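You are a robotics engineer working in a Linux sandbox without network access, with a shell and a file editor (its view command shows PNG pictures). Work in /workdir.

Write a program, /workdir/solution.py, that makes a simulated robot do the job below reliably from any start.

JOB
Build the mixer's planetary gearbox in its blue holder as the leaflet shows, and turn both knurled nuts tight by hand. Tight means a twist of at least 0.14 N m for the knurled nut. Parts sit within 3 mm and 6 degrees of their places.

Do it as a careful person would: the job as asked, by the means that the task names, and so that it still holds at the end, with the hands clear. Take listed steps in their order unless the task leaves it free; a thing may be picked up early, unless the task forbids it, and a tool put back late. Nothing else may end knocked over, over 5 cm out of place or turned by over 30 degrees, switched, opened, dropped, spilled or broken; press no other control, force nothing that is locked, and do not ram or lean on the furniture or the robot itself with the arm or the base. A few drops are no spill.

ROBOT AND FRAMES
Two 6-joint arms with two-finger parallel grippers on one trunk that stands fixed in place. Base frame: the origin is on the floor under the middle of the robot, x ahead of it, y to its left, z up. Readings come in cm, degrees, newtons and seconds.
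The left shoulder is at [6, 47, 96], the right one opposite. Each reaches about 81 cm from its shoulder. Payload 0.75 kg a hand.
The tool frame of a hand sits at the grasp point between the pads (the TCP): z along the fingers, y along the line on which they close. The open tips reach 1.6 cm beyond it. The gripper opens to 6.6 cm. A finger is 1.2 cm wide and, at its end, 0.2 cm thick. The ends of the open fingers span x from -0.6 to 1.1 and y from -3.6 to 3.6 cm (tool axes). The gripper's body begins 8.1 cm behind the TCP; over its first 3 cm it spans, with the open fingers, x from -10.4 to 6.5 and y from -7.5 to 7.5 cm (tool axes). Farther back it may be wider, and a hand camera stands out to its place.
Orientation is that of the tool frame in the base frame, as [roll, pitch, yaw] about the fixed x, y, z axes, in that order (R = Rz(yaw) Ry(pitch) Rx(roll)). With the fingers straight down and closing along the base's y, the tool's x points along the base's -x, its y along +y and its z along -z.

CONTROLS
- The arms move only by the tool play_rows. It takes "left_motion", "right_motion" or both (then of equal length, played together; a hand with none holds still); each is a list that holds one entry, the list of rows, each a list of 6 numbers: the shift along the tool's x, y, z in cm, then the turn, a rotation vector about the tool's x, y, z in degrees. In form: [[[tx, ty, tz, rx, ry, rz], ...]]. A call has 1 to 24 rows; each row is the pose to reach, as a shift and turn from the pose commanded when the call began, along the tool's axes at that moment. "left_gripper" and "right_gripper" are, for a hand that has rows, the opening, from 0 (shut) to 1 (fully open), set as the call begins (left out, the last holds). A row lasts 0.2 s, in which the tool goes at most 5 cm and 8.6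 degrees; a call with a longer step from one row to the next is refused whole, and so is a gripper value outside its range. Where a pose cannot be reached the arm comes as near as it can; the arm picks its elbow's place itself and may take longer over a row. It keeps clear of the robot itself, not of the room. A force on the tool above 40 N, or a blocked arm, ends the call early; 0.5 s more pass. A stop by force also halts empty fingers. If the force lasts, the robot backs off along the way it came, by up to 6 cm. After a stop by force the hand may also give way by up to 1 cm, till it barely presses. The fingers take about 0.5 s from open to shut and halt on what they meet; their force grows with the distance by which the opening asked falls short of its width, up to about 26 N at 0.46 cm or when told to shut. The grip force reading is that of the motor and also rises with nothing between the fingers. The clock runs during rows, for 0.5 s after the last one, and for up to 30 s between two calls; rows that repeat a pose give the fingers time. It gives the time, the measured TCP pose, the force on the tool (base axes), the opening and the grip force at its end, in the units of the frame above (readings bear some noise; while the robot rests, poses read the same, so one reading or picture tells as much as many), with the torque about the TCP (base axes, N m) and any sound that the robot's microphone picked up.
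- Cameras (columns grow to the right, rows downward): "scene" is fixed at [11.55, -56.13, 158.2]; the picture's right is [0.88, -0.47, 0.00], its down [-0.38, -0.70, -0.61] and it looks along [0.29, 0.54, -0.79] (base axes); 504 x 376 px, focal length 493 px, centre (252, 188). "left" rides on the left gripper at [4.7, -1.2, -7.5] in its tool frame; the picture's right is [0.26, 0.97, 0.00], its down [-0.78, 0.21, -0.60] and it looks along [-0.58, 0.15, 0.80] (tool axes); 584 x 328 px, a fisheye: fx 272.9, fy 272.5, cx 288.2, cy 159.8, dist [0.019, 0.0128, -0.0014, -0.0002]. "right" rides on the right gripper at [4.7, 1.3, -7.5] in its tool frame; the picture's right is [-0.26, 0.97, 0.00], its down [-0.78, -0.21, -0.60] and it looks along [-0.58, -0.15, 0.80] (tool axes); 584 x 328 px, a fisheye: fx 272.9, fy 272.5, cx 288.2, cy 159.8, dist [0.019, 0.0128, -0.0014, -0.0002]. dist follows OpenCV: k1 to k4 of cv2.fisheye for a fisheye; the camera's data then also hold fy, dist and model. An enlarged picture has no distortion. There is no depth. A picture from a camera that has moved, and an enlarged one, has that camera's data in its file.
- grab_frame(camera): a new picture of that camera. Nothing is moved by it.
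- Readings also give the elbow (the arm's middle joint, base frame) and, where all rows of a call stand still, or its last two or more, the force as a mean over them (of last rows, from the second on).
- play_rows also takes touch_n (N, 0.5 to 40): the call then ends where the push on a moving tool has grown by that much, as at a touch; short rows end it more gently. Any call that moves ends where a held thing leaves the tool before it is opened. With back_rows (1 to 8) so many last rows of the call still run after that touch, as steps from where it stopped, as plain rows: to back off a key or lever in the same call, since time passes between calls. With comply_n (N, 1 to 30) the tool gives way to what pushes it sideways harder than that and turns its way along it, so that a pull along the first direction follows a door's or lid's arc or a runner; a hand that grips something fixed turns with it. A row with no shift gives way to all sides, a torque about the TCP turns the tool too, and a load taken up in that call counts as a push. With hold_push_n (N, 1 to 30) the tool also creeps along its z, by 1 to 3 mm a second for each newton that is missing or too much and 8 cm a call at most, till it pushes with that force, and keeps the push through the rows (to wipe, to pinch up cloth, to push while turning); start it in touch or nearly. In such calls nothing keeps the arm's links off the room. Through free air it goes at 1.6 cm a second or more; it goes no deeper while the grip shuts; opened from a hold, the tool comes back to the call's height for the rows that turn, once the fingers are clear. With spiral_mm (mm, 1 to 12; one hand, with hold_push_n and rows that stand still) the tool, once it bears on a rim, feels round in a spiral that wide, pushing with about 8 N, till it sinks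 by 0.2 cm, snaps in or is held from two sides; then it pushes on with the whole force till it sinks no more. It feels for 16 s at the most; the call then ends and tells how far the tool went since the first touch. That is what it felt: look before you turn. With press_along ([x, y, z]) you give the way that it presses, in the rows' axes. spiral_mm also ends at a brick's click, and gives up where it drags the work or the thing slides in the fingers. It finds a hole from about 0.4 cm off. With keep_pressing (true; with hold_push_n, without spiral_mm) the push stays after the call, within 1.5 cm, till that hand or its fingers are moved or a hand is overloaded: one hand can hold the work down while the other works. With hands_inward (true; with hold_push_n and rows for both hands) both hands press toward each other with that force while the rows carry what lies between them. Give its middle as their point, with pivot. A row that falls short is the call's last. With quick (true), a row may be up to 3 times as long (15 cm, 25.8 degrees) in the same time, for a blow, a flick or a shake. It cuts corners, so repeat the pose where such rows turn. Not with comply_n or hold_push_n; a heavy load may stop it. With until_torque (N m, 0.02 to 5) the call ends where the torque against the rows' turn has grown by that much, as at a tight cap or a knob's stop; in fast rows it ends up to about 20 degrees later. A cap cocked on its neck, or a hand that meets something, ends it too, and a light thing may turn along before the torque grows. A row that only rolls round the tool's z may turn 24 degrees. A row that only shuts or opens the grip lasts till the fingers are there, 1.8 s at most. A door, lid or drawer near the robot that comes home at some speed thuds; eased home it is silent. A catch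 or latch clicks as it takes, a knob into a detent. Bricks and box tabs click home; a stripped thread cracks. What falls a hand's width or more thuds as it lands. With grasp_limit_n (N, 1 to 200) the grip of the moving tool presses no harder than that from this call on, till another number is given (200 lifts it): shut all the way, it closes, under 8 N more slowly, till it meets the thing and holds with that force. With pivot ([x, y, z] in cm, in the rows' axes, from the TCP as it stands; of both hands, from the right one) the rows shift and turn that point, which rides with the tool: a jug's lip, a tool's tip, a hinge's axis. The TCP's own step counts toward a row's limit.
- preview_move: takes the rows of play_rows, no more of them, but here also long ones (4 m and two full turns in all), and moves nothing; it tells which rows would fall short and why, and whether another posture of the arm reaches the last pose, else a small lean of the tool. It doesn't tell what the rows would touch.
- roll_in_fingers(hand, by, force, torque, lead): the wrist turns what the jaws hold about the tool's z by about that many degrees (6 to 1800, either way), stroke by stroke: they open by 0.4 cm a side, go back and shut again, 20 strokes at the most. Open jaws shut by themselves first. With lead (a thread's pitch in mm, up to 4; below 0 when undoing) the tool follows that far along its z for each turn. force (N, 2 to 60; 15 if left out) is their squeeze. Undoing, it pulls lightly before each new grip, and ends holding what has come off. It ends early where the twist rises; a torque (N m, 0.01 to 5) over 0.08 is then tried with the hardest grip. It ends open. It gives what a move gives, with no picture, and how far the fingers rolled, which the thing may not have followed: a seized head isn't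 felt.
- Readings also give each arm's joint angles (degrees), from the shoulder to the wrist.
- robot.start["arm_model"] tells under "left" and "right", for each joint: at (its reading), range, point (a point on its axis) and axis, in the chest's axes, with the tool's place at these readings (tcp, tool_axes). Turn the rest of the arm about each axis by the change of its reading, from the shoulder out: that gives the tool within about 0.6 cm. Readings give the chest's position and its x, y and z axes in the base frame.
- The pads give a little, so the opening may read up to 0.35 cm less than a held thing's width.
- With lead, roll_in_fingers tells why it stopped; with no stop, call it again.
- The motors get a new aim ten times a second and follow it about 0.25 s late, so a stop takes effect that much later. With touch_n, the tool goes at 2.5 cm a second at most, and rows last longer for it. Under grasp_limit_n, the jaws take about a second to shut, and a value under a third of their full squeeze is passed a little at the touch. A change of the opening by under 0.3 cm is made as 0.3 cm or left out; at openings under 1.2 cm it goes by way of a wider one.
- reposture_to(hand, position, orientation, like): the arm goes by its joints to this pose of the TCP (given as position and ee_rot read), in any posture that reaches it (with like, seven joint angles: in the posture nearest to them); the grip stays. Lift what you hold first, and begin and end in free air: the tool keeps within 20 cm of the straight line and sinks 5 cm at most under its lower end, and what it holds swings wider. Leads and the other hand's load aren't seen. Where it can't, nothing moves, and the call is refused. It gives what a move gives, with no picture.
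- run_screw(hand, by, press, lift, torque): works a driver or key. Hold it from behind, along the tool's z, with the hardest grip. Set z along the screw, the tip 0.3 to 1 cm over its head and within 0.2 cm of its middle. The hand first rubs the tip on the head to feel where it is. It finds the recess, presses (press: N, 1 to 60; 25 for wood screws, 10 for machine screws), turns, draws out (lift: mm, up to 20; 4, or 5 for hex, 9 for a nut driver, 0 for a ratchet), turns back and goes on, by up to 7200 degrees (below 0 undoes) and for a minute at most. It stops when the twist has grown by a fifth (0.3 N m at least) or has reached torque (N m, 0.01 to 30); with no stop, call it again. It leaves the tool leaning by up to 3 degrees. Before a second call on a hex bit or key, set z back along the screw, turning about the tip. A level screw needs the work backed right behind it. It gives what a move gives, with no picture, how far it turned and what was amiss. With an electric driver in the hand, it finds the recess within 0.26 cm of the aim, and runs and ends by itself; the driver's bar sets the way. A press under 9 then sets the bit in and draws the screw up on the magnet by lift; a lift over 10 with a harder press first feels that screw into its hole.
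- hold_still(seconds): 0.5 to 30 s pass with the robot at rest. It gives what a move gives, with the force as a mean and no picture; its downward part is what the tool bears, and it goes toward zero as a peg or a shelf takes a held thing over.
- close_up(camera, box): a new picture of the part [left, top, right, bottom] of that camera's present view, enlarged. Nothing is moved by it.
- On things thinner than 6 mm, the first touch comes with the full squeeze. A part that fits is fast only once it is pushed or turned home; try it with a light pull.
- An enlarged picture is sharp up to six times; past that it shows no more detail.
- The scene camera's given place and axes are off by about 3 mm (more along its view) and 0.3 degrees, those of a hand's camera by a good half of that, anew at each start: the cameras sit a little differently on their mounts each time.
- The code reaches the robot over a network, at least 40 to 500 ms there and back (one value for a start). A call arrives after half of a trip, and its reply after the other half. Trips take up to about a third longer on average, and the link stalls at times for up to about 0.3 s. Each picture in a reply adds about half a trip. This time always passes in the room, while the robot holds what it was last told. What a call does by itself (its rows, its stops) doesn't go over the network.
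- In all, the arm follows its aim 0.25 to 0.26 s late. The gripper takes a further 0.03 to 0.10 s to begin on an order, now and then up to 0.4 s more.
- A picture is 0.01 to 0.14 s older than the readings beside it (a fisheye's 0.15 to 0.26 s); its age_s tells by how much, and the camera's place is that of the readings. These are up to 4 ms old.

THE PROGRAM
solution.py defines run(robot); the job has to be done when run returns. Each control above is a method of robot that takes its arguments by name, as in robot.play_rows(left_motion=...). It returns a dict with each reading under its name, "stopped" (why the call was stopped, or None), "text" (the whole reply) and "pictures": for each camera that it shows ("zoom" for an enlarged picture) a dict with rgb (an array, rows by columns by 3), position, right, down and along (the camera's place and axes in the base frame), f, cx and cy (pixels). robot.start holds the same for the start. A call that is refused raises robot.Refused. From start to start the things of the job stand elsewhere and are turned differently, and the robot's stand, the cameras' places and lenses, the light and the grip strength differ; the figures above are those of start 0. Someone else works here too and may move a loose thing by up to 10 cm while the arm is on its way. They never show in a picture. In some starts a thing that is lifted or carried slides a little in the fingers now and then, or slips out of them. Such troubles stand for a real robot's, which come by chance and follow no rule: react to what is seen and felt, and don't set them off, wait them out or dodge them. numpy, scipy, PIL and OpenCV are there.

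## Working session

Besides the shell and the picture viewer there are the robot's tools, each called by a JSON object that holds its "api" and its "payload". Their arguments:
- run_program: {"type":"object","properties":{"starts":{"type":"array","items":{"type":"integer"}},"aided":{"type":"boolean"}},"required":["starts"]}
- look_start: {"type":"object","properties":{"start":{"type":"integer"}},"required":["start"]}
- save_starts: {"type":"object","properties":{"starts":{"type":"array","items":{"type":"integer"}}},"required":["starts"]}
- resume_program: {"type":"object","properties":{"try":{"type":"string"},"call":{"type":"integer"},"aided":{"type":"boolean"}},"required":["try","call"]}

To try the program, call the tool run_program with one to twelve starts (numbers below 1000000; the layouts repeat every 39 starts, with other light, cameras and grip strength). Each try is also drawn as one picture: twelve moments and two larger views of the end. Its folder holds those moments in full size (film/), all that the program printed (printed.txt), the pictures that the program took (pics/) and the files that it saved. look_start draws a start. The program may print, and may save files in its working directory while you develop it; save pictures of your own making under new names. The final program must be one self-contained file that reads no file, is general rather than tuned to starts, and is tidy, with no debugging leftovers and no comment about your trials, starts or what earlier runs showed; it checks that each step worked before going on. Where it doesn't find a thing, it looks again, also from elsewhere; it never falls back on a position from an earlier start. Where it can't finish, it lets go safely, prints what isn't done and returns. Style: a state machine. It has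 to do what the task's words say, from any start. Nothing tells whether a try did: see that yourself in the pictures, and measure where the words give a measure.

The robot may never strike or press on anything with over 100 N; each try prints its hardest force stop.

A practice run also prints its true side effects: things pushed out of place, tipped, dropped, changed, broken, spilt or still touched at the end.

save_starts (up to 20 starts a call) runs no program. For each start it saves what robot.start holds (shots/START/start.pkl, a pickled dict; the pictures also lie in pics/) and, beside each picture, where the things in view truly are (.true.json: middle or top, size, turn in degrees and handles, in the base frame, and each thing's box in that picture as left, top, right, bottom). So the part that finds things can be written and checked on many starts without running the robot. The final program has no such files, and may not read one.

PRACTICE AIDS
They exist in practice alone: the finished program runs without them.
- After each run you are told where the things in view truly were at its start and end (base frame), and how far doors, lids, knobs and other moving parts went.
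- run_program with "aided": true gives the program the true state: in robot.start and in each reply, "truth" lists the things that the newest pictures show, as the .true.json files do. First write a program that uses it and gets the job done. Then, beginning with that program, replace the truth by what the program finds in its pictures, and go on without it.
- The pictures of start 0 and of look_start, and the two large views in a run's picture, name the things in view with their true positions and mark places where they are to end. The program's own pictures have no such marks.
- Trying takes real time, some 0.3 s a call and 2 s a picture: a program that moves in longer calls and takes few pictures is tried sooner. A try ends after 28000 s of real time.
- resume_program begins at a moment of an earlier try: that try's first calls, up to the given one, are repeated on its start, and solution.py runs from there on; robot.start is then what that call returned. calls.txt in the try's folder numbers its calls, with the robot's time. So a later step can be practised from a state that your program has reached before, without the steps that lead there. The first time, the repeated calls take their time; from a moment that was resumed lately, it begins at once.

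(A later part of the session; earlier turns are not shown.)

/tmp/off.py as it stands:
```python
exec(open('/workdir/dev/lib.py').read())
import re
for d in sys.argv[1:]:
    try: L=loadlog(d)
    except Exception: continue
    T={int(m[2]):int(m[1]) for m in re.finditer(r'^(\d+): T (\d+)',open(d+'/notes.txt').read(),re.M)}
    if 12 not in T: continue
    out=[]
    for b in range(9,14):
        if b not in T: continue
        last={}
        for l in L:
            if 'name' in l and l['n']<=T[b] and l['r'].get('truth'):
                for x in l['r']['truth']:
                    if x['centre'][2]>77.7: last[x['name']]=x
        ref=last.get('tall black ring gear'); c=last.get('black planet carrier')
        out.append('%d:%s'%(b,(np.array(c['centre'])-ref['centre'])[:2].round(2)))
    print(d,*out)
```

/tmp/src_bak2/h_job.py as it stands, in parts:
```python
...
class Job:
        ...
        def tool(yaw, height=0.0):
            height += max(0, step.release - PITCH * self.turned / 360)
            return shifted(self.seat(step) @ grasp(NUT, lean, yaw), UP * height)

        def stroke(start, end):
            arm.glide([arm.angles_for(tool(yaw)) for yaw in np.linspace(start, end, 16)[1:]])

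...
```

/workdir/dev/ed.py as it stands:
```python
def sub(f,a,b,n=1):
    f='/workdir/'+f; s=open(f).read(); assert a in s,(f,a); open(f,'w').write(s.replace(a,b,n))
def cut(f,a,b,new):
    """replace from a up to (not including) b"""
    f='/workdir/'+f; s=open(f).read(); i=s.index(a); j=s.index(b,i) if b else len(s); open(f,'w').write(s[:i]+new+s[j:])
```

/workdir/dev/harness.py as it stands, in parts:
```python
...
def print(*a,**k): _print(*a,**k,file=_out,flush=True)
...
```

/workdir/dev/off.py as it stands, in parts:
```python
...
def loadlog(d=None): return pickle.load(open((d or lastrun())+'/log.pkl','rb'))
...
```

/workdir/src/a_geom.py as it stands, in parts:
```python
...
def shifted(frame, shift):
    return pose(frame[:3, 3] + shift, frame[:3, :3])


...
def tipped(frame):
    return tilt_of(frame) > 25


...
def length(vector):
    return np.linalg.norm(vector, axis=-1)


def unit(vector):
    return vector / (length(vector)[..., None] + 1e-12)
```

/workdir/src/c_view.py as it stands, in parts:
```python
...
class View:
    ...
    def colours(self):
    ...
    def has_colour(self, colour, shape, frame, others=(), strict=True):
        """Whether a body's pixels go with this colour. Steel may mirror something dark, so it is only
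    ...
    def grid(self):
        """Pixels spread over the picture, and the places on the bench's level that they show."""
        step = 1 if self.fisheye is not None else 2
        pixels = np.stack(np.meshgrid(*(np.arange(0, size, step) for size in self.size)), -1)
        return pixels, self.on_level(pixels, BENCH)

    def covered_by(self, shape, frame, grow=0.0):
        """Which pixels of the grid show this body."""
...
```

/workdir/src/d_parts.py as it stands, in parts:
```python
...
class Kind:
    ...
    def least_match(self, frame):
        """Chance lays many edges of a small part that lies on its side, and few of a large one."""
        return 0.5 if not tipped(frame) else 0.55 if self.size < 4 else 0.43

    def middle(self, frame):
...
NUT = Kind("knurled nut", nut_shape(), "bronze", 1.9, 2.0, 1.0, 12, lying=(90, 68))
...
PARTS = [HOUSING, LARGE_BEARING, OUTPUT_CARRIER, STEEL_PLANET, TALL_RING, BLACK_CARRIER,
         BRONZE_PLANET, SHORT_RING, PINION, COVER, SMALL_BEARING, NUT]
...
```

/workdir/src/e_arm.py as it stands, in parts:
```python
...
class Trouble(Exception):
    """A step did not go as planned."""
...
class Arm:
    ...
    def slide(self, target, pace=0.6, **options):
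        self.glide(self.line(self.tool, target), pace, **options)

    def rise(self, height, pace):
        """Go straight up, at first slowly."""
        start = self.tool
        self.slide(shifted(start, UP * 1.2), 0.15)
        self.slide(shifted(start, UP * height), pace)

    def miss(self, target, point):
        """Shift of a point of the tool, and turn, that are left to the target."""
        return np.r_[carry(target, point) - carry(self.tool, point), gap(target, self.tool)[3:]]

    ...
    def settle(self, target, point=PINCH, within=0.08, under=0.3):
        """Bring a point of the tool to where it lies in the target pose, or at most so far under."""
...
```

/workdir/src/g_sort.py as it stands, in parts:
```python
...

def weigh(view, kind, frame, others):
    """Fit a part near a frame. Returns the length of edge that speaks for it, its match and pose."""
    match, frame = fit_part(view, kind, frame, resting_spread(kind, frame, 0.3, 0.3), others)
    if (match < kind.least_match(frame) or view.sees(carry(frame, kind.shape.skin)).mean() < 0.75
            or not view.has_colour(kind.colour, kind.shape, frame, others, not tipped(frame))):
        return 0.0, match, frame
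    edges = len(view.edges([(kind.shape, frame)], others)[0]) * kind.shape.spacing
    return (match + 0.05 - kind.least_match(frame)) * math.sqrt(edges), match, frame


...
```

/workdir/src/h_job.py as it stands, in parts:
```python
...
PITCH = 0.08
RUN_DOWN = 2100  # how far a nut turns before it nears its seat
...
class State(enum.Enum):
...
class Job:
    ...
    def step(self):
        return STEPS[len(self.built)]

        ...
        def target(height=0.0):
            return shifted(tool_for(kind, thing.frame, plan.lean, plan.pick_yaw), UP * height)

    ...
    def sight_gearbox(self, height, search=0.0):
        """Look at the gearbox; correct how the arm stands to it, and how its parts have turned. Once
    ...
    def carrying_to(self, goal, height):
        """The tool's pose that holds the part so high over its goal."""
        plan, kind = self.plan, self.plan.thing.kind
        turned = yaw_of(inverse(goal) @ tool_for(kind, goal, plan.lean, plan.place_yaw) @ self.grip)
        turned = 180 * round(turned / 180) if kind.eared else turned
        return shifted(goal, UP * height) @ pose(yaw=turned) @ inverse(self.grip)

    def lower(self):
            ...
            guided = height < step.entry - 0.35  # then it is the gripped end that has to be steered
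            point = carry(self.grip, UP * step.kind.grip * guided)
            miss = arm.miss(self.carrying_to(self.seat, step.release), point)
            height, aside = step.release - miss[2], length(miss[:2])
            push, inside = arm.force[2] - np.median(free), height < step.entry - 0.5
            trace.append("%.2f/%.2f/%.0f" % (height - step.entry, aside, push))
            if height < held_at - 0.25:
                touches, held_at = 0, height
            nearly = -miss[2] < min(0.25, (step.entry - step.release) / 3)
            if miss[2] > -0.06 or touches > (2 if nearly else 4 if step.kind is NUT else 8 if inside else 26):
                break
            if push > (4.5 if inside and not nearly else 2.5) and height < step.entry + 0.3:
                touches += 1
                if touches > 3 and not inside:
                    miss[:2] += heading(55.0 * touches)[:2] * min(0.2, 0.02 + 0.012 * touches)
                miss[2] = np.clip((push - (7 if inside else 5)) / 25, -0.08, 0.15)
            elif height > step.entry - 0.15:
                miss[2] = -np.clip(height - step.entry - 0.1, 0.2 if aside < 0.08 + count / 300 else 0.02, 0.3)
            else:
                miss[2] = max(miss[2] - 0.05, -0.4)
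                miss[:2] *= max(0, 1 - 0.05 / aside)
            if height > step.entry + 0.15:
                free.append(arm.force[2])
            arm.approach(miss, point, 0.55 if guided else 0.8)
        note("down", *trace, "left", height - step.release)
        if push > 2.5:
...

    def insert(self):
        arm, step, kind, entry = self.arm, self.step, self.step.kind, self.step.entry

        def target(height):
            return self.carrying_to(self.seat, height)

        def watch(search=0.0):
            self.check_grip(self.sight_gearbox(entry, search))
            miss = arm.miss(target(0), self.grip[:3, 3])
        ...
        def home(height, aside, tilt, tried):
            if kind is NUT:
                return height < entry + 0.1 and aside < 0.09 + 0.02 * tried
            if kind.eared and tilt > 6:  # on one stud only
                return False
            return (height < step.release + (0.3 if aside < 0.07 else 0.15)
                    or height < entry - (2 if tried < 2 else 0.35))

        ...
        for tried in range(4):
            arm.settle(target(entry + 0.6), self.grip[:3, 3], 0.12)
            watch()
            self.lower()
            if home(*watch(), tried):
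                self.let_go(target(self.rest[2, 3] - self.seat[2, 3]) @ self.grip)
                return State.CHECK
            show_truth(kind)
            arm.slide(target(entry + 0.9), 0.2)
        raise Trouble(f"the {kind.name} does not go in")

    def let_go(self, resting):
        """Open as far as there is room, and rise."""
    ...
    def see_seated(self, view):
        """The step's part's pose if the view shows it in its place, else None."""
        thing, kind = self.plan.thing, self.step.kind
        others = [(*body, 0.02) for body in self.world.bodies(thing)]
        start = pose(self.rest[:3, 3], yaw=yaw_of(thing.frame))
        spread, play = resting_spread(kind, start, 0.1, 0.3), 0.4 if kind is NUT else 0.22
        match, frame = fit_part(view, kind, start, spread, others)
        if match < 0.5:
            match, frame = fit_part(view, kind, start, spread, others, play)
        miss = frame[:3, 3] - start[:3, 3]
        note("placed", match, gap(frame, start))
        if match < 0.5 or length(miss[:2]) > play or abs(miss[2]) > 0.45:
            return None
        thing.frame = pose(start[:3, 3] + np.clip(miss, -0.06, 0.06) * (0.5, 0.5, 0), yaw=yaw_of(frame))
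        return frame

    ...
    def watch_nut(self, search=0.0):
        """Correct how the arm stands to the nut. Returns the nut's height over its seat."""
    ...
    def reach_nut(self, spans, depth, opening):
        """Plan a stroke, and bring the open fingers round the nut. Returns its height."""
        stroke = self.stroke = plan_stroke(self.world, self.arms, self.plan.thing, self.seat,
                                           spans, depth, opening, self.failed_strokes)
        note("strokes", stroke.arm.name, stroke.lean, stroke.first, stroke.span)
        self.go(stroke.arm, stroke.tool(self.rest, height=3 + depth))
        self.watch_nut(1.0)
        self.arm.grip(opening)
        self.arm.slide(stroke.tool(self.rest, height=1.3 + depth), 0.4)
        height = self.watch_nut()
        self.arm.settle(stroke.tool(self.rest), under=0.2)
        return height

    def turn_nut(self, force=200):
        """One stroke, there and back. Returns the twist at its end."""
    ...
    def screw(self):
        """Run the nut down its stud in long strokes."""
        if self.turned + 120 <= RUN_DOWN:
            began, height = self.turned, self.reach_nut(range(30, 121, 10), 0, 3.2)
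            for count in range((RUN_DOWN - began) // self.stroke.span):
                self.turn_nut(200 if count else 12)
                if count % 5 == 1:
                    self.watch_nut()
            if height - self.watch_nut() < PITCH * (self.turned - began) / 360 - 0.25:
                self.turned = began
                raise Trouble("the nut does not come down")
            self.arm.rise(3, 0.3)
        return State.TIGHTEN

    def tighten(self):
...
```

View /workdir/v/a.png

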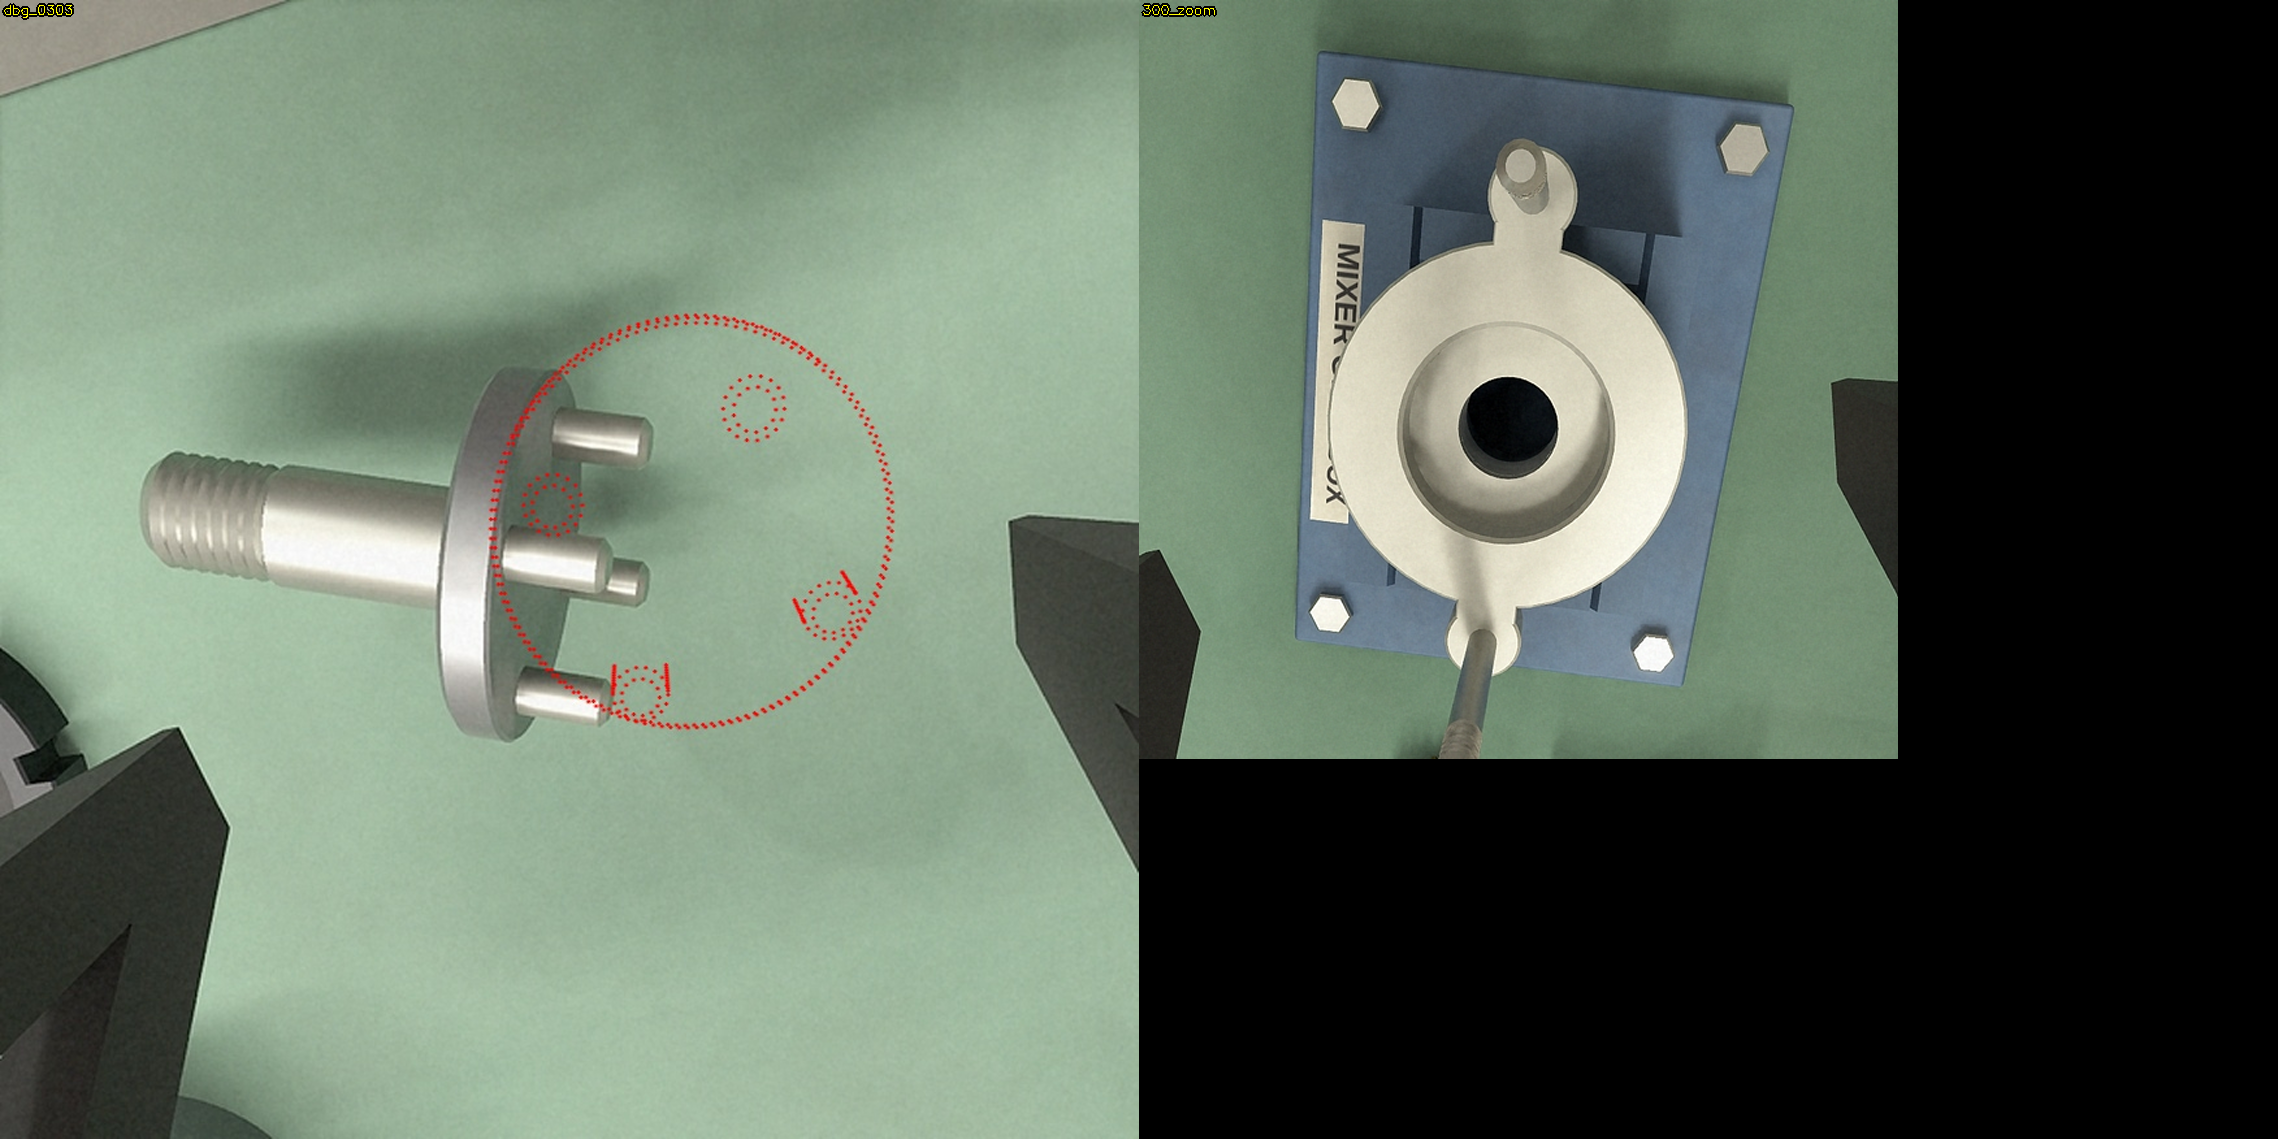

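```bash
cd /workdir; python3 - <<'P'
import cv2
im=cv2.imread('runs/042_start56/film.png'); print(im.shape)
c=im[620:800,830:1030]; cv2.imwrite('v/a.png',cv2.resize(c,None,fx=5,fy=5,interpolation=cv2.INTER_CUBIC))
P
cat /tmp/mv.py; python3 /tmp/mv.py runs/03[5-9]_* runs/04[0-2]_* 2>/dev/null | cut -c1-200 | head -30
```

```text
(1000, 1280, 3)
exec(open('/workdir/dev/lib.py').read())
for d in sys.argv[1:]:
    try: L=loadlog(d)
    except Exception: continue
    known=[]; out=[]; tcp={}
    for l in L:
        if 'name' not in l: continue
        r=l['r']
        for a in('left','right'):
            if a+'_position' in r: tcp[a]=np.array(r[a+'_position'])
        t=r.get('truth') or []
        for x in t:
            c=np.array(x['centre'])
            if c[2]>77.7 or x['name'] not in KINDS_BY: continue
            if any(k[0]==x['name'] and length(k[1]-c)<1.5 for k in known): continue
            if l['n']>95 and min(length(p-c) for p in tcp.values())>6: out.append('%d %s %s tilt %d'%(l['n'],x['name'],x['centre'],x['tilt']))
            known.append((x['name'],c))
    print(d,out[:4])
```

View /workdir/v/a.png

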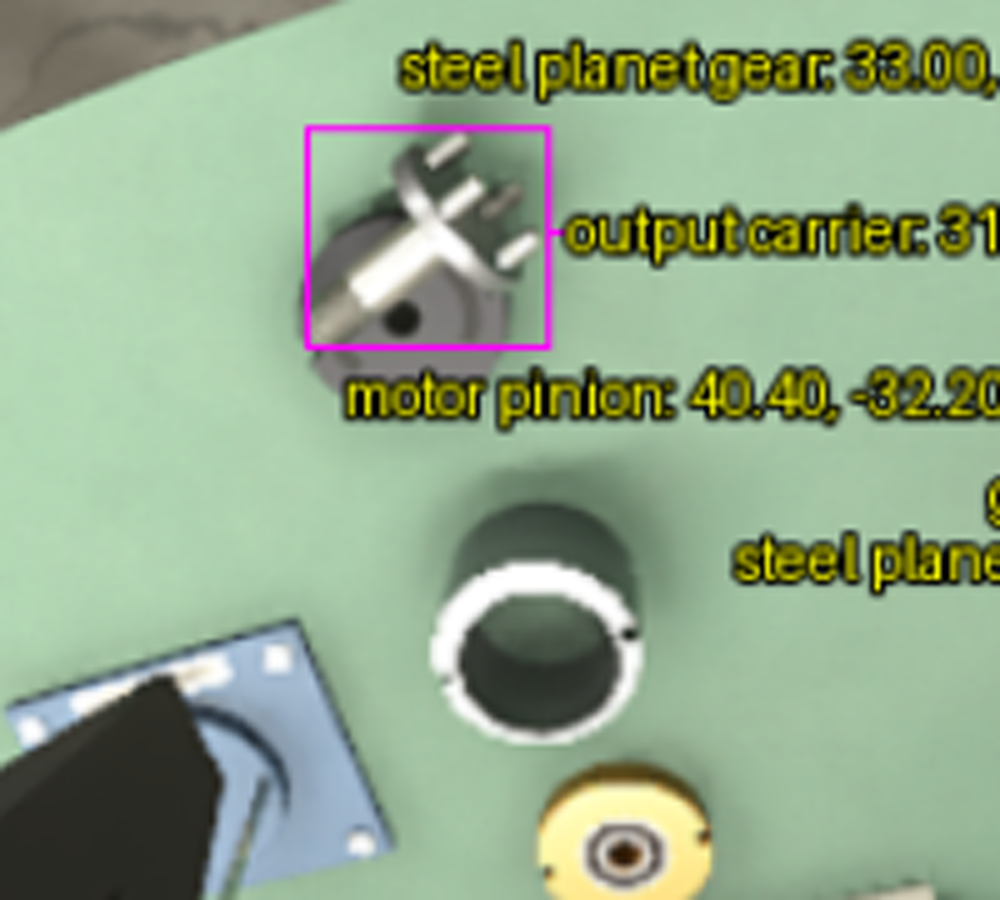

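```bash
cd /workdir; head -c 1500 dev/lib.py; echo; ls -d runs/0[234]*_* | tr '\n' ' ' | cut -c1-2500; python3 /tmp/mv.py $(ls -d runs/03*_* runs/04[0-2]_*) 2>&1 | grep -v "\[\]" | cut -c1-250 | head -30
```

```text
import sys,glob,pickle,json,os; sys.path.insert(0,'/workdir'); sys.path.insert(0,'/workdir/dev')
from off import *
for _f in sorted(glob.glob('/workdir/src/*.py')): exec(compile(open(_f).read(),_f,'exec'))
def draw(view,bodies,others=(),z=1.0,col=(255,0,0),im=None,gamma=.8):
    if im is None:
        im=cv2.resize((255*(view.rgb/255.)**gamma).astype(np.uint8),None,fx=z,fy=z,interpolation=cv2.INTER_CUBIC)
    _,px,_=view.edges(bodies,others)
    for u in (px+.5)*z-.5: cv2.circle(im,tuple(np.round(u*16).astype(int)),12,col,-1,cv2.LINE_AA,4)
    return im
def shapefit(build,par,free,obs,prior,rounds=4,verbose=True):
    """obs: list of [view, frame]; fits the free parameters of build(par) and each frame"""
    par=dict(par)
    for it in range(rounds):
        sh=build(par); n=len(free); A=np.eye(n)*4; b=np.zeros(n); ms=[]
        sp=sh.spacing
        for o in obs:
            v,T=o
            f=fit([v],[(sh,T)],T[:3,3],prior,reach=.15 if it<2 else .08); o[1]=T=f.motion@T; ms.append(f.match)
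            eye=carry(inverse(T),v.eye); L,_=sh.edges(eye); pts,px,nr=v.edges([(sh,T)])
            if len(pts)<10: continue
            from scipy.spatial import cKDTree
            idx=cKDTree(carry(T,L)).query(pts)[1]
            Jp=np.zeros((len(pts),n))
            for k,name in enumerate(free):
                for e in (1e-4,-1e-4):
                    L2,_=build({**par,name:par[name]+e}).edges(eye)
                    if len(L2)==len(L): Jp[:,k]=((v.project(carry(T,L2[idx]))-px)*nr
runs/020_start1 runs/020_start2 runs/021_start1 runs/021_start2 runs/022_start1 runs/022_start2 runs/022_start3 runs/023_start1 runs/023_start16 runs/023_start2 runs/023_start7 runs/024_start1 runs/024_start16 runs/024_start2 runs/025_start0 runs/025_start14 runs/025_start15 runs/025_start19 runs/025_start3 runs/025_start5 runs/025_start7 runs/025_start8 runs/026_start0 runs/026_start1 runs/026_start14 runs/026_start2 runs/026_start3 runs/026_start5 runs/026_start7 runs/026_start8 runs/027_start1 runs/028_start1 runs/029_start1 runs/030_start1 runs/031_start1 runs/032_start1 runs/033_start1 runs/034_start1 runs/035_start1 runs/036_start1 runs/037_start1 runs/038_start1 runs/039_start1 runs/040_start0 runs/040_start14 runs/040_start19 runs/040_start2 runs/040_start3 runs/040_start5 runs/040_start7 runs/040_start8 runs/041_start19 runs/042_start39 runs/042_start41 runs/042_start43 runs/042_start46 runs/042_start47 runs/042_start54 runs/042_start56 runs/042_start58 runs/046_start117 runs/046_start134 runs/046_start136 runs/046_start172 runs/046_start78 runs/046_start84 runs/046_start93 runs/046_start94 
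runs/030_start1 ['1020 knurled nut [47.6, -14.9, 74.9] tilt 0']
Traceback (most recent call last):
  File "/tmp/mv.py", line 16, in <module>
    if l['n']>95 and min(length(p-c) for p in tcp.values())>6: out.append('%d %s %s tilt %d'%(l['n'],x['name'],x['centre'],x['tilt']))
                     ~~~^^^^^^^^^^^^^^^^^^^^^^^^^^^^^^^^^^^
ValueError: min() iterable argument is empty
```

```bash
cd /workdir; sed -i 's/min(length(p-c) for p in tcp.values())>6/min((length(p-c) for p in tcp.values()),default=0)>6/' /tmp/mv.py; python3 /tmp/mv.py $(ls -d runs/02[3-6]_* runs/04[0-2]_*) 2>&1 | cut -c1-220; grep -l "is not where it was" runs/*/notes.txt | wc -l;  grep -H "is not where it was" runs/0[24]*/notes.txt | cut -c1-120 | uniq -c | head -30
```

```text
runs/023_start1 []
runs/023_start16 []
runs/023_start2 ['505 bronze planet gear [43.3, -26.3, 74.5] tilt 0']
runs/023_start7 []
runs/024_start1 []
runs/024_start16 []
runs/024_start2 []
runs/025_start0 []
runs/025_start14 []
runs/025_start15 []
runs/025_start19 []
runs/025_start3 []
runs/025_start5 []
runs/025_start7 []
runs/025_start8 []
runs/026_start0 []
runs/026_start1 ['198 knurled nut [47.6, -14.9, 74.9] tilt 0']
runs/026_start14 []
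runs/026_start2 ['179 knurled nut [42.7, -8.1, 74.9] tilt 0', '738 short bronze ring gear [38.8, 14.8, 74.9] tilt 1']
runs/026_start3 []
runs/026_start5 ['863 small ball bearing [33.4, -35.8, 74.4] tilt 0']
runs/026_start7 []
runs/026_start8 []
runs/040_start0 ['140 large ball bearing [62.6, 3.6, 74.4] tilt 0', '189 output carrier [40.5, -38.1, 75.6] tilt 71']
runs/040_start14 []
runs/040_start19 []
runs/040_start2 ['172 knurled nut [42.7, -8.1, 74.9] tilt 0', '274 output carrier [33.9, -32.7, 75.7] tilt 75', '275 output carrier [32.6, -34.4, 75.6] tilt 71', '276 output carrier [19.3, -33.8, 61.7] tilt 101']
runs/040_start3 ['318 steel planet gear [35.3, -5.1, 74.6] tilt 0', '319 steel planet gear [35.9, -6.7, 74.6] tilt 0']
runs/040_start5 []
runs/040_start7 []
runs/040_start8 ['154 large ball bearing [39.8, -15.4, 74.5] tilt 0', '555 bronze planet gear [41.5, 0.4, 74.5] tilt 0']
runs/041_start19 ['304 output carrier [52.2, -7.7, 75.6] tilt 71', '304 black planet carrier [49.6, -28.8, 77.3] tilt 0', '304 motor pinion [49.4, -44.7, 75.9] tilt 0', '304 steel planet gear [30.7, -16.5, 74.6] tilt 0']
runs/042_start39 ['716 gearbox end cover [60.8, 20.2, 74.8] tilt 0']
runs/042_start41 []
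runs/042_start43 []
runs/042_start46 ['99 knurled nut [50.5, -8.9, 74.9] tilt 0', '484 knurled nut [40.0, 5.1, 74.9] tilt 0', '484 knurled nut [44.5, -20.9, 74.9] tilt 0']
runs/042_start47 []
runs/042_start54 ['629 bronze planet gear [41.2, 1.6, 74.5] tilt 0']
runs/042_start56 ['302 output carrier [30.4, -49.1, 77.5] tilt 142', '304 output carrier [31.5, -52.7, 76.1] tilt 87']
runs/042_start58 []
13
      1 runs/023_start2/notes.txt:506: TROUBLE the bronze planet is not where it was
      6 runs/026_start0/notes.txt:pick: the black planet carrier is not where it was
      6 runs/026_start14/notes.txt:pick: the black planet carrier is not where it was
      6 runs/026_start3/notes.txt:pick: the black planet carrier is not where it was
      1 runs/026_start5/notes.txt:pick: the small bearing is not where it was
      1 runs/040_start0/notes.txt:pick: the output carrier is not where it was
      1 runs/040_start2/notes.txt:pick: the output carrier is not where it was
      1 runs/040_start3/notes.txt:pick: the steel planet is not where it was
      1 runs/040_start8/notes.txt:pick: the large bearing is not where it was
      1 runs/041_start19/notes.txt:pick: the output carrier is not where it was
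      1 runs/042_start46/notes.txt:set_down: the bronze planet is not where it was
      3 runs/042_start46/notes.txt:pick: the steel planet is not where it was
      1 runs/042_start54/notes.txt:pick: the bronze planet is not where it was
      2 runs/042_start56/notes.txt:pick: the output carrier is not where it was
```

```bash
cd /workdir; cat > /tmp/oc.py <<'P'
exec(open('/workdir/dev/lib.py').read())
d,name,lo,hi=sys.argv[1],sys.argv[2],int(sys.argv[3]),int(sys.argv[4])
for e in loadlog(d):
    if 'r' in e and lo<=e['n']<=hi:
        r=e['r']; xs=[(x['centre'],x['tilt']) for x in r.get('truth') or [] if x['name']==name]
        a=e['args']; rows=len((a.get('right_motion') or a.get('left_motion') or [[]])[0])
        print(e['n'],e['name'][:5],[k[0] for k in a if 'motion' in k],rows,r.get('time_s'),r.get('right_position'),r.get('left_position'),xs[:4])
P
python3 /tmp/oc.py runs/040_start2 "output carrier" 271 277;python3 /tmp/oc.py runs/040_start0 "output carrier" 186 191; python3 /tmp/oc.py runs/040_start8 "large ball bearing" 151 156;  python3 /tmp/oc.py runs/040_start3 "steel planet gear" 316 320; python3 /tmp/oc.py runs/042_start54 "bronze planet gear" 626 631
```

```text
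271 play_ ['l'] 1 553.4 [28.9, -47.14, 104.24] [44.75, 0.61, 86.0] [([40.3, -39.1, 77.0], 0)]
272 close [] 0 None None None [([40.3, -39.1, 77.0], 0)]
273 play_ ['l'] 24 559.9 [28.9, -47.14, 104.24] [30.21, 46.53, 104.15] [([40.3, -39.1, 77.0], 0)]
274 play_ ['r'] 15 563.7 [40.52, -39.04, 83.98] [30.14, 46.56, 104.11] [([33.9, -32.7, 75.7], 75)]
275 close [] 0 None None None [([32.6, -34.4, 75.6], 71)]
276 play_ ['r'] 1 565.2 [40.54, -39.03, 83.98] [30.13, 46.57, 104.1] [([19.3, -33.8, 61.7], 101)]
277 play_ ['r'] 8 567.5 [40.42, -38.85, 85.13] [30.1, 46.57, 104.09] [([15.7, 7.5, 6.2], 71)]
186 close [] 0 None None None [([48.5, -38.4, 77.0], 0)]
187 play_ ['l'] 24 342.6 [29.49, -46.79, 103.93] [31.19, 45.21, 104.49] [([48.5, -38.4, 77.0], 0)]
188 play_ ['l'] 2 343.6 [29.49, -46.79, 103.93] [29.82, 45.9, 104.4] [([48.5, -38.4, 77.0], 0)]
189 play_ ['r'] 17 347.7 [49.44, -37.81, 83.79] [29.69, 45.98, 104.35] [([40.5, -38.1, 75.6], 71)]
190 close [] 0 None None None [([40.5, -38.1, 75.6], 71)]
191 play_ ['r'] 1 348.9 [49.45, -37.8, 83.8] [29.68, 45.98, 104.33] [([40.5, -38.1, 75.6], 71)]
151 play_ ['l'] 1 311.7 [29.42, -47.65, 104.27] [49.98, 1.51, 86.74] [([44.2, -19.6, 74.4], 0)]
152 close [] 0 None None None [([44.2, -19.6, 74.4], 0)]
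153 play_ ['l'] 24 318.8 [29.42, -47.65, 104.27] [29.74, 46.24, 104.4] [([44.2, -19.6, 74.4], 0)]
154 play_ ['r'] 23 324.2 [44.97, -19.33, 78.93] [29.67, 46.25, 104.35] [([39.8, -15.4, 74.5], 0)]
155 close [] 0 None None None [([39.1, -14.7, 74.4], 0)]
156 play_ ['r'] 1 326.0 [44.93, -19.38, 78.79] [29.65, 46.26, 104.34] [([39.1, -14.7, 74.4], 0)]
316 play_ ['l'] 1 486.6 [29.56, -48.22, 103.58] [49.19, 10.98, 86.31] [([33.3, 0.0, 74.6], 0), ([48.7, 10.8, 80.3], 0), ([45.0, -21.8, 74.6], 0), ([36.2, -16.2, 74.6], 0)]
317 close [] 0 None None None [([33.3, 0.0, 74.6], 0), ([48.7, 10.8, 80.3], 0), ([45.0, -21.8, 74.6], 0), ([36.2, -16.2, 74.6], 0)]
318 play_ ['l'] 17 492.7 [29.56, -48.23, 103.59] [33.47, 0.37, 79.49] [([35.3, -5.1, 74.6], 0), ([48.7, 10.8, 80.3], 0), ([45.0, -21.8, 74.6], 0), ([36.2, -16.2, 74.6], 0)]
319 close [] 0 None None None [([35.9, -6.7, 74.6], 0), ([48.7, 10.8, 80.3], 0), ([45.0, -21.8, 74.6], 0), ([36.2, -16.2, 74.6], 0)]
320 play_ ['l'] 1 493.7 [29.56, -48.23, 103.59] [33.46, 0.38, 79.46] [([35.9, -6.7, 74.6], 0), ([48.7, 10.8, 80.3], 0), ([45.0, -21.8, 74.6], 0), ([36.2, -16.2, 74.6], 0)]
626 close [] 0 None None None [([49.5, 6.8, 81.9], 0), ([45.0, -2.9, 74.5], 0), ([43.2, -12.8, 74.5], 0)]
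627 play_ ['l'] 24 1084.8 [29.88, -47.65, 104.33] [48.57, 2.28, 88.96] [([49.5, 6.8, 81.9], 0), ([45.0, -2.9, 74.5], 0), ([43.2, -12.8, 74.5], 0)]
628 play_ ['l'] 24 1090.4 [29.88, -47.65, 104.33] [45.27, -2.54, 82.51] [([49.5, 6.8, 81.9], 0), ([45.0, -2.9, 74.5], 0), ([43.2, -12.8, 74.5], 0)]
629 play_ ['l'] 3 1091.8 [29.88, -47.65, 104.33] [44.81, -1.81, 78.84] [([49.5, 6.8, 81.9], 0), ([41.2, 1.6, 74.5], 0), ([43.2, -12.8, 74.5], 0)]
630 close [] 0 None None None [([49.5, 6.8, 81.9], 0), ([40.4, 2.4, 74.5], 0), ([43.2, -12.8, 74.5], 0)]
631 play_ ['l'] 1 1093.3 [29.88, -47.65, 104.34] [44.8, -1.79, 78.8] [([49.5, 6.8, 81.9], 0), ([40.4, 2.4, 74.5], 0), ([43.2, -12.8, 74.5], 0)]
```

```bash
cd /workdir; cp -r src /tmp/src_bak5; cat dev/ed.py; python3 - <<'P'
import re,glob,collections,numpy as np
M=collections.defaultdict(list)
for f in glob.glob('runs/04[0-2]_*/notes.txt'):
    for l in open(f):
        m=re.match(r'\d+: locate (\D+) (\d\.\d\d)',l)
        if m: M[m[1]].append(float(m[2]))
for k,v in M.items(): print(k,len(v),np.sort(v)[:8],np.median(v))
P
```

```text
def sub(f,a,b,n=1):
    f='/workdir/'+f; s=open(f).read(); assert a in s,(f,a); open(f,'w').write(s.replace(a,b,n))
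def cut(f,a,b,new):
    """replace from a up to (not including) b"""
    f='/workdir/'+f; s=open(f).read(); i=s.index(a); j=s.index(b,i) if b else len(s); open(f,'w').write(s[:i]+new+s[j:])
motor pinion 40 [0.58 0.59 0.59 0.63 0.63 0.65 0.66 0.68] 0.74
housing 32 [0.68 0.69 0.69 0.69 0.71 0.71 0.72 0.72] 0.74
large bearing 35 [0.05 0.68 0.68 0.7  0.71 0.73 0.73 0.74] 0.78
output carrier 43 [0.04 0.06 0.13 0.15 0.43 0.45 0.48 0.5 ] 0.75
steel planet 101 [0.04 0.09 0.1  0.6  0.62 0.63 0.63 0.64] 0.79
tall black ring gear 22 [0.75 0.75 0.76 0.76 0.76 0.77 0.79 0.79] 0.8
black planet carrier 27 [0.83 0.83 0.85 0.85 0.87 0.88 0.89 0.89] 0.91
bronze planet 93 [0.01 0.71 0.72 0.73 0.73 0.75 0.75 0.75] 0.79
short bronze ring gear 25 [0.74 0.74 0.75 0.75 0.75 0.76 0.76 0.77] 0.79
end cover 22 [0.64 0.65 0.69 0.7  0.72 0.73 0.74 0.75] 0.775
small bearing 23 [0.52 0.53 0.57 0.57 0.58 0.59 0.59 0.6 ] 0.63
knurled nut 46 [0.59 0.63 0.63 0.66 0.68 0.73 0.75 0.76] 0.81
```

```bash
cd /workdir; python3 - <<'P'
exec(open('dev/ed.py').read())
sub('src/d_parts.py','''        """Chance lays many edges of a small part that lies on its side, and few of a large one."""
        return 0.5 if not tipped(frame) else 0.55 if self.size < 4 else 0.43
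''','''        """Chance lays many edges of a planet or of a small part on its side, and few of a large one."""
        if tipped(frame):
            return 0.55 if self.size < 4 else 0.43
        return 0.58 if self.size < 2 else 0.5
''')
sub('src/g_sort.py','''def weigh(view''','''def stands_out(view, kind, frame):
    """Whether the bench or the holder shows round a part, and not within it."""
    x, y = np.moveaxis(view.grid[0], 2, 0)
    bare = (view.colours["green"] | view.colours["blue"])[y, x]
    body, near, around = (view.covered_by(kind.shape, frame, grow) for grow in (0, 0.15, 0.5))
    return bare[body].mean() < 0.5 < bare[around & ~near].mean()


def weigh(view''')
sub('src/g_sort.py','''            or not view.has_colour(kind.colour, kind.shape, frame, others, not tipped(frame))):
''','''            or not view.has_colour(kind.colour, kind.shape, frame, others, not tipped(frame))
            or tipped(frame) and not stands_out(view, kind, frame)):
''')
sub('src/h_job.py','''            nearly = -miss[2] < min(0.25, (step.entry - step.release) / 3)
            if miss[2] > -0.06 or touches > (2 if nearly else 4 if step.kind is NUT else 8 if inside else 26):
''','''            nearly = -miss[2] < np.clip((step.entry - step.release) / 3, 0.13, 0.25)
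            if miss[2] > -0.06 or touches > (2 if nearly else 8 if inside else 26):
''')
sub('src/h_job.py','''            elif height > step.entry - 0.15:
''','''            elif height > step.entry - 0.15 and not nearly:
''')
sub('src/h_job.py','''                return height < entry + 0.1 and aside < 0.09 + 0.02 * tried
''','''                return aside < 0.35 and height < entry + (0.03 if aside < 0.09 else -0.09)
''')
sub('src/h_job.py','''            arm.slide(target(entry + 0.9), 0.2)
        raise''','''            arm.slide(target(entry + 0.9), 0.2)
            if kind is NUT:
                self.sight_stud()
        raise''')
sub('src/h_job.py','''    def insert(self):''','''    def sight_stud(self):
        """A held nut hides its stud: draw it aside to see how the gearbox has turned."""
        over = self.carrying_to(self.seat, self.step.entry + 1.2)
        way = unit(over[:3, 0] * (1, 1, 0))
        self.arm.slide(shifted(over, -3 * way * np.sign(way[0])), 0.4)
        self.sight_gearbox(self.step.entry)
        self.arm.slide(over, 0.4)

    def insert(self):''')
sub('src/h_job.py','''length(miss[:2]) > play or abs(miss[2]) > 0.45:''','''length(miss[:2]) > play or abs(miss[2]) > 2.1 * play:''')
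sub('src/h_job.py','''        """Plan a stroke, and bring the open fingers round the nut. Returns its height."""''','''        """Plan a stroke, and bring the open fingers round the nut."""''')
sub('src/h_job.py','''        height = self.watch_nut()
        self.arm.settle(stroke.tool(self.rest), under=0.2)
        return height
''','''        self.watch_nut()
        self.arm.settle(stroke.tool(self.rest), under=0.2)
''')
cut('src/h_job.py','''            began, height = self.turned''','''        return State.TIGHTEN''','''            self.reach_nut(range(30, 121, 10), 0, 3.2)
            for count in range(int(RUN_DOWN - self.turned) // self.stroke.span):
                self.turn_nut(200 if count else 12)
                if count % 5 == 1:
                    self.watch_nut()
            self.arm.rise(3, 0.3)
            height = self.watch_nut(0.6)
            if height > 0.35:
                self.turned = max(0, self.step.release - height) / PITCH * 360
                raise Trouble("the nut does not come down")
''')
P
grep -n "size" src/d_parts.py | head; python3 - <<'P'
exec(open('/workdir/dev/lib.py').read())
for k in PARTS: print(k.name,k.size)
P
cat /tmp/ly.py; ls runs/042_start39/state* runs/042_start58/state* | tr '\n' ' '
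```

```text
116:    def size(self):
127:            return 0.55 if self.size < 4 else 0.43
128:        return 0.58 if self.size < 2 else 0.5
175:@functools.lru_cache(maxsize=None)
housing 8.1
large bearing 3.2
output carrier 6.0
steel planet 1.8
tall black ring gear 8.1
black planet carrier 4.3
bronze planet 1.8
short bronze ring gear 8.1
motor pinion 3.8
end cover 8.1
small bearing 2.2
knurled nut 2.0
exec(open('/workdir/dev/lib.py').read())
import time
for d,st,ns in (('040_start19',303,(102,110,145,117,133,135)),('040_start0',186,(197,201))):
    L=loadlog('runs/'+d)
    for n in ns:
        j=load_state('runs/'+d,st); w=j.world; w.things=[t for t in w.things if t.kind is not OUTPUT_CARRIER and not (t.fitted and n<200 and st==303)]
        l=[l for l in L if l.get('fit')==n][0]
        v=View(loadpic('runs/'+d,n),l['frame']); v.blockers=[(fingers(s),f,g) for s,f,g in l['others'] if isinstance(s,float)]
        t0=time.time(); print('==',n); seen=take_stock(w,v,[OUTPUT_CARRIER]); print([(t.kind.name,t.middle,round(tilt_of(t.frame))) for t in seen],'%.1f s'%(time.time()-t0))
runs/042_start39/state_0085.pkl runs/042_start39/state_0124.pkl runs/042_start39/state_0166.pkl runs/042_start39/state_0221.pkl runs/042_start39/state_0258.pkl runs/042_start39/state_0300.pkl runs/042_start39/state_0332.pkl runs/042_start39/state_0367.pkl runs/042_start39/state_0429.pkl runs/042_start39/state_0474.pkl runs/042_start39/state_0511.pkl runs/042_start39/state_0557.pkl runs/042_start39/state_0599.pkl runs/042_start39/state_0649.pkl runs/042_start39/state_0698.pkl runs/042_start39/state_0773.pkl runs/042_start39/state_0831.pkl runs/042_start39/state_1071.pkl runs/042_start58/state_0104.pkl runs/042_start58/state_0188.pkl runs/042_start58/state_0239.pkl runs/042_start58/state_0291.pkl runs/042_start58/state_0335.pkl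 runs/042_start58/state_0375.pkl runs/042_start58/state_0428.pkl runs/042_start58/state_0463.pkl runs/042_start58/state_0514.pkl runs/042_start58/state_0557.pkl runs/042_start58/state_0610.pkl runs/042_start58/state_0648.pkl runs/042_start58/state_0700.pkl runs/042_start58/state_0740.pkl runs/042_start58/state_0787.pkl runs/042_start58/state_0837.pkl runs/042_start58/state_0965.pkl runs/042_start58/state_1200.pkl 
```

```bash
cd /workdir; python3 /tmp/ly.py 2>&1 | cut -c1-200 | grep -v "^  ident" | head -30; grep -n "def loadpic" -A12 dev/lib.py; grep -n "def load_state" -A14 dev/lib.py; grep -n "def logged_views" -A16 dev/lib.py
```

```text
== 102
[('output carrier', array([52.28, -8.  , 75.36]), 71)] 1.9 s
== 110
[('output carrier', array([52.29, -7.98, 75.36]), 71)] 1.8 s
== 145
[('output carrier', array([52.12, -8.06, 75.35]), 71)] 1.9 s
== 117
[('knurled nut', array([ 43.5 , -18.06,  74.76]), 0)] 1.4 s
== 133
[('bronze planet', array([29.9 , -9.69, 74.28]), 0)] 1.2 s
== 135
[('bronze planet', array([ 29.18, -22.04,  74.87]), 0)] 1.8 s
== 197
[('output carrier', array([ 40.79, -37.91,  75.48]), 71), ('steel planet', array([ 42.02, -35.69,  74.56]), 1)] 2.5 s
== 201
[('output carrier', array([ 40.84, -37.88,  75.56]), 71), ('steel planet', array([ 42.05, -35.65,  74.59]), 0)] 2.2 s
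38:def loadpic(d,n):
39-    calls=[int(l.split()[0]) for l in open(d+'/calls.txt') if 'close_up' in l or 'grab_frame' in l]
40-    fs=sorted([f for f in glob.glob(f'{d}/pics/*.png') if not os.path.basename(f).startswith('000')],key=lambda f:int(os.path.basename(f).split('_')[0]))
41-    f=fs[calls.index(n)-len(calls)]; c=json.load(open(f[:-4]+'.json')); c={k:(np.array(v) if isinstance(v,list) else v) for k,v in c.items()}
42-    c['rgb']=cv2.imread(f)[...,::-1].copy(); return c
43-def logged_views(d,name,least=.5):
44-    """last fit of each picture whose only body is this kind: [view, frame]"""
45-    out={}
46-    for l in loadlog(d):
47-        if 'fit' in l and [b[0] for b in l['bodies']]==[name] and l['match']>least: out[l['fit']]=l
48-    obs=[]
49-    for n,l in out.items():
50-        v=View(loadpic(d,n),l['frame']); v.n=n
80:def load_state(d,n):
81-    import io,types
82-    class U(pickle.Unpickler):
83-        def find_class(s,m,name): return globals()[name] if name in globals() and isinstance(globals()[name],type) and m not in('numpy',) and not m.startswith('numpy') else super().find_class(m,name)
84-        def persistent_load(s,p):
85-            if p[0]=='robot': return None
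86-            if p[0]=='g': return globals()[p[1]]
87-            if p[0]=='e': return globals()[p[1]][p[2]]
88-            return View({**p[2],'rgb':np.zeros((328,584,3) if p[2].get('model')=='fisheye' else (376,504,3),np.uint8)},None,p[2].get('bench'))
89-    return U(open('%s/state_%04d.pkl'%(d,n),'rb')).load()[1]
90-def note(*a): print(*[('%.2f'%x if isinstance(x,(float,np.floating)) else x) for x in a])
91-np.set_printoptions(precision=2, suppress=True, linewidth=220)
43:def logged_views(d,name,least=.5):
44-    """last fit of each picture whose only body is this kind: [view, frame]"""
45-    out={}
46-    for l in loadlog(d):
47-        if 'fit' in l and [b[0] for b in l['bodies']]==[name] and l['match']>least: out[l['fit']]=l
48-    obs=[]
49-    for n,l in out.items():
50-        v=View(loadpic(d,n),l['frame']); v.n=n
51-        g=lambda s:fingers(s) if isinstance(s,float) else (globals()[s].shape if isinstance(globals()[s],Kind) else globals()[s])
52-        v.blockers=[(g(s),f,gr) for s,f,gr in l['others'] if s is not None]
53-        obs.append([v,l['motion']@l['bodies'][0][1]])
54-    return obs
55-def radial(v,T,z,r0,r1,at=(0,0),least=4,a=np.arange(0,360,4.)):
56-    r=np.arange(r0,r1,.008)
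57-    P=carry(T,(heading(a)[:,None]*r[None,:,None]+[*at,z]).reshape(-1,3)); px=v.project(P).reshape(len(a),len(r),2)
58-    S=v.sample(px); g=length(np.diff(S,axis=1)); ok=v.sees(P).reshape(len(a),len(r))[:,1:]
59-    g=(g*ok).sum(0)/(ok.sum(0)+1e-9); rr=r[1:]-.004
```

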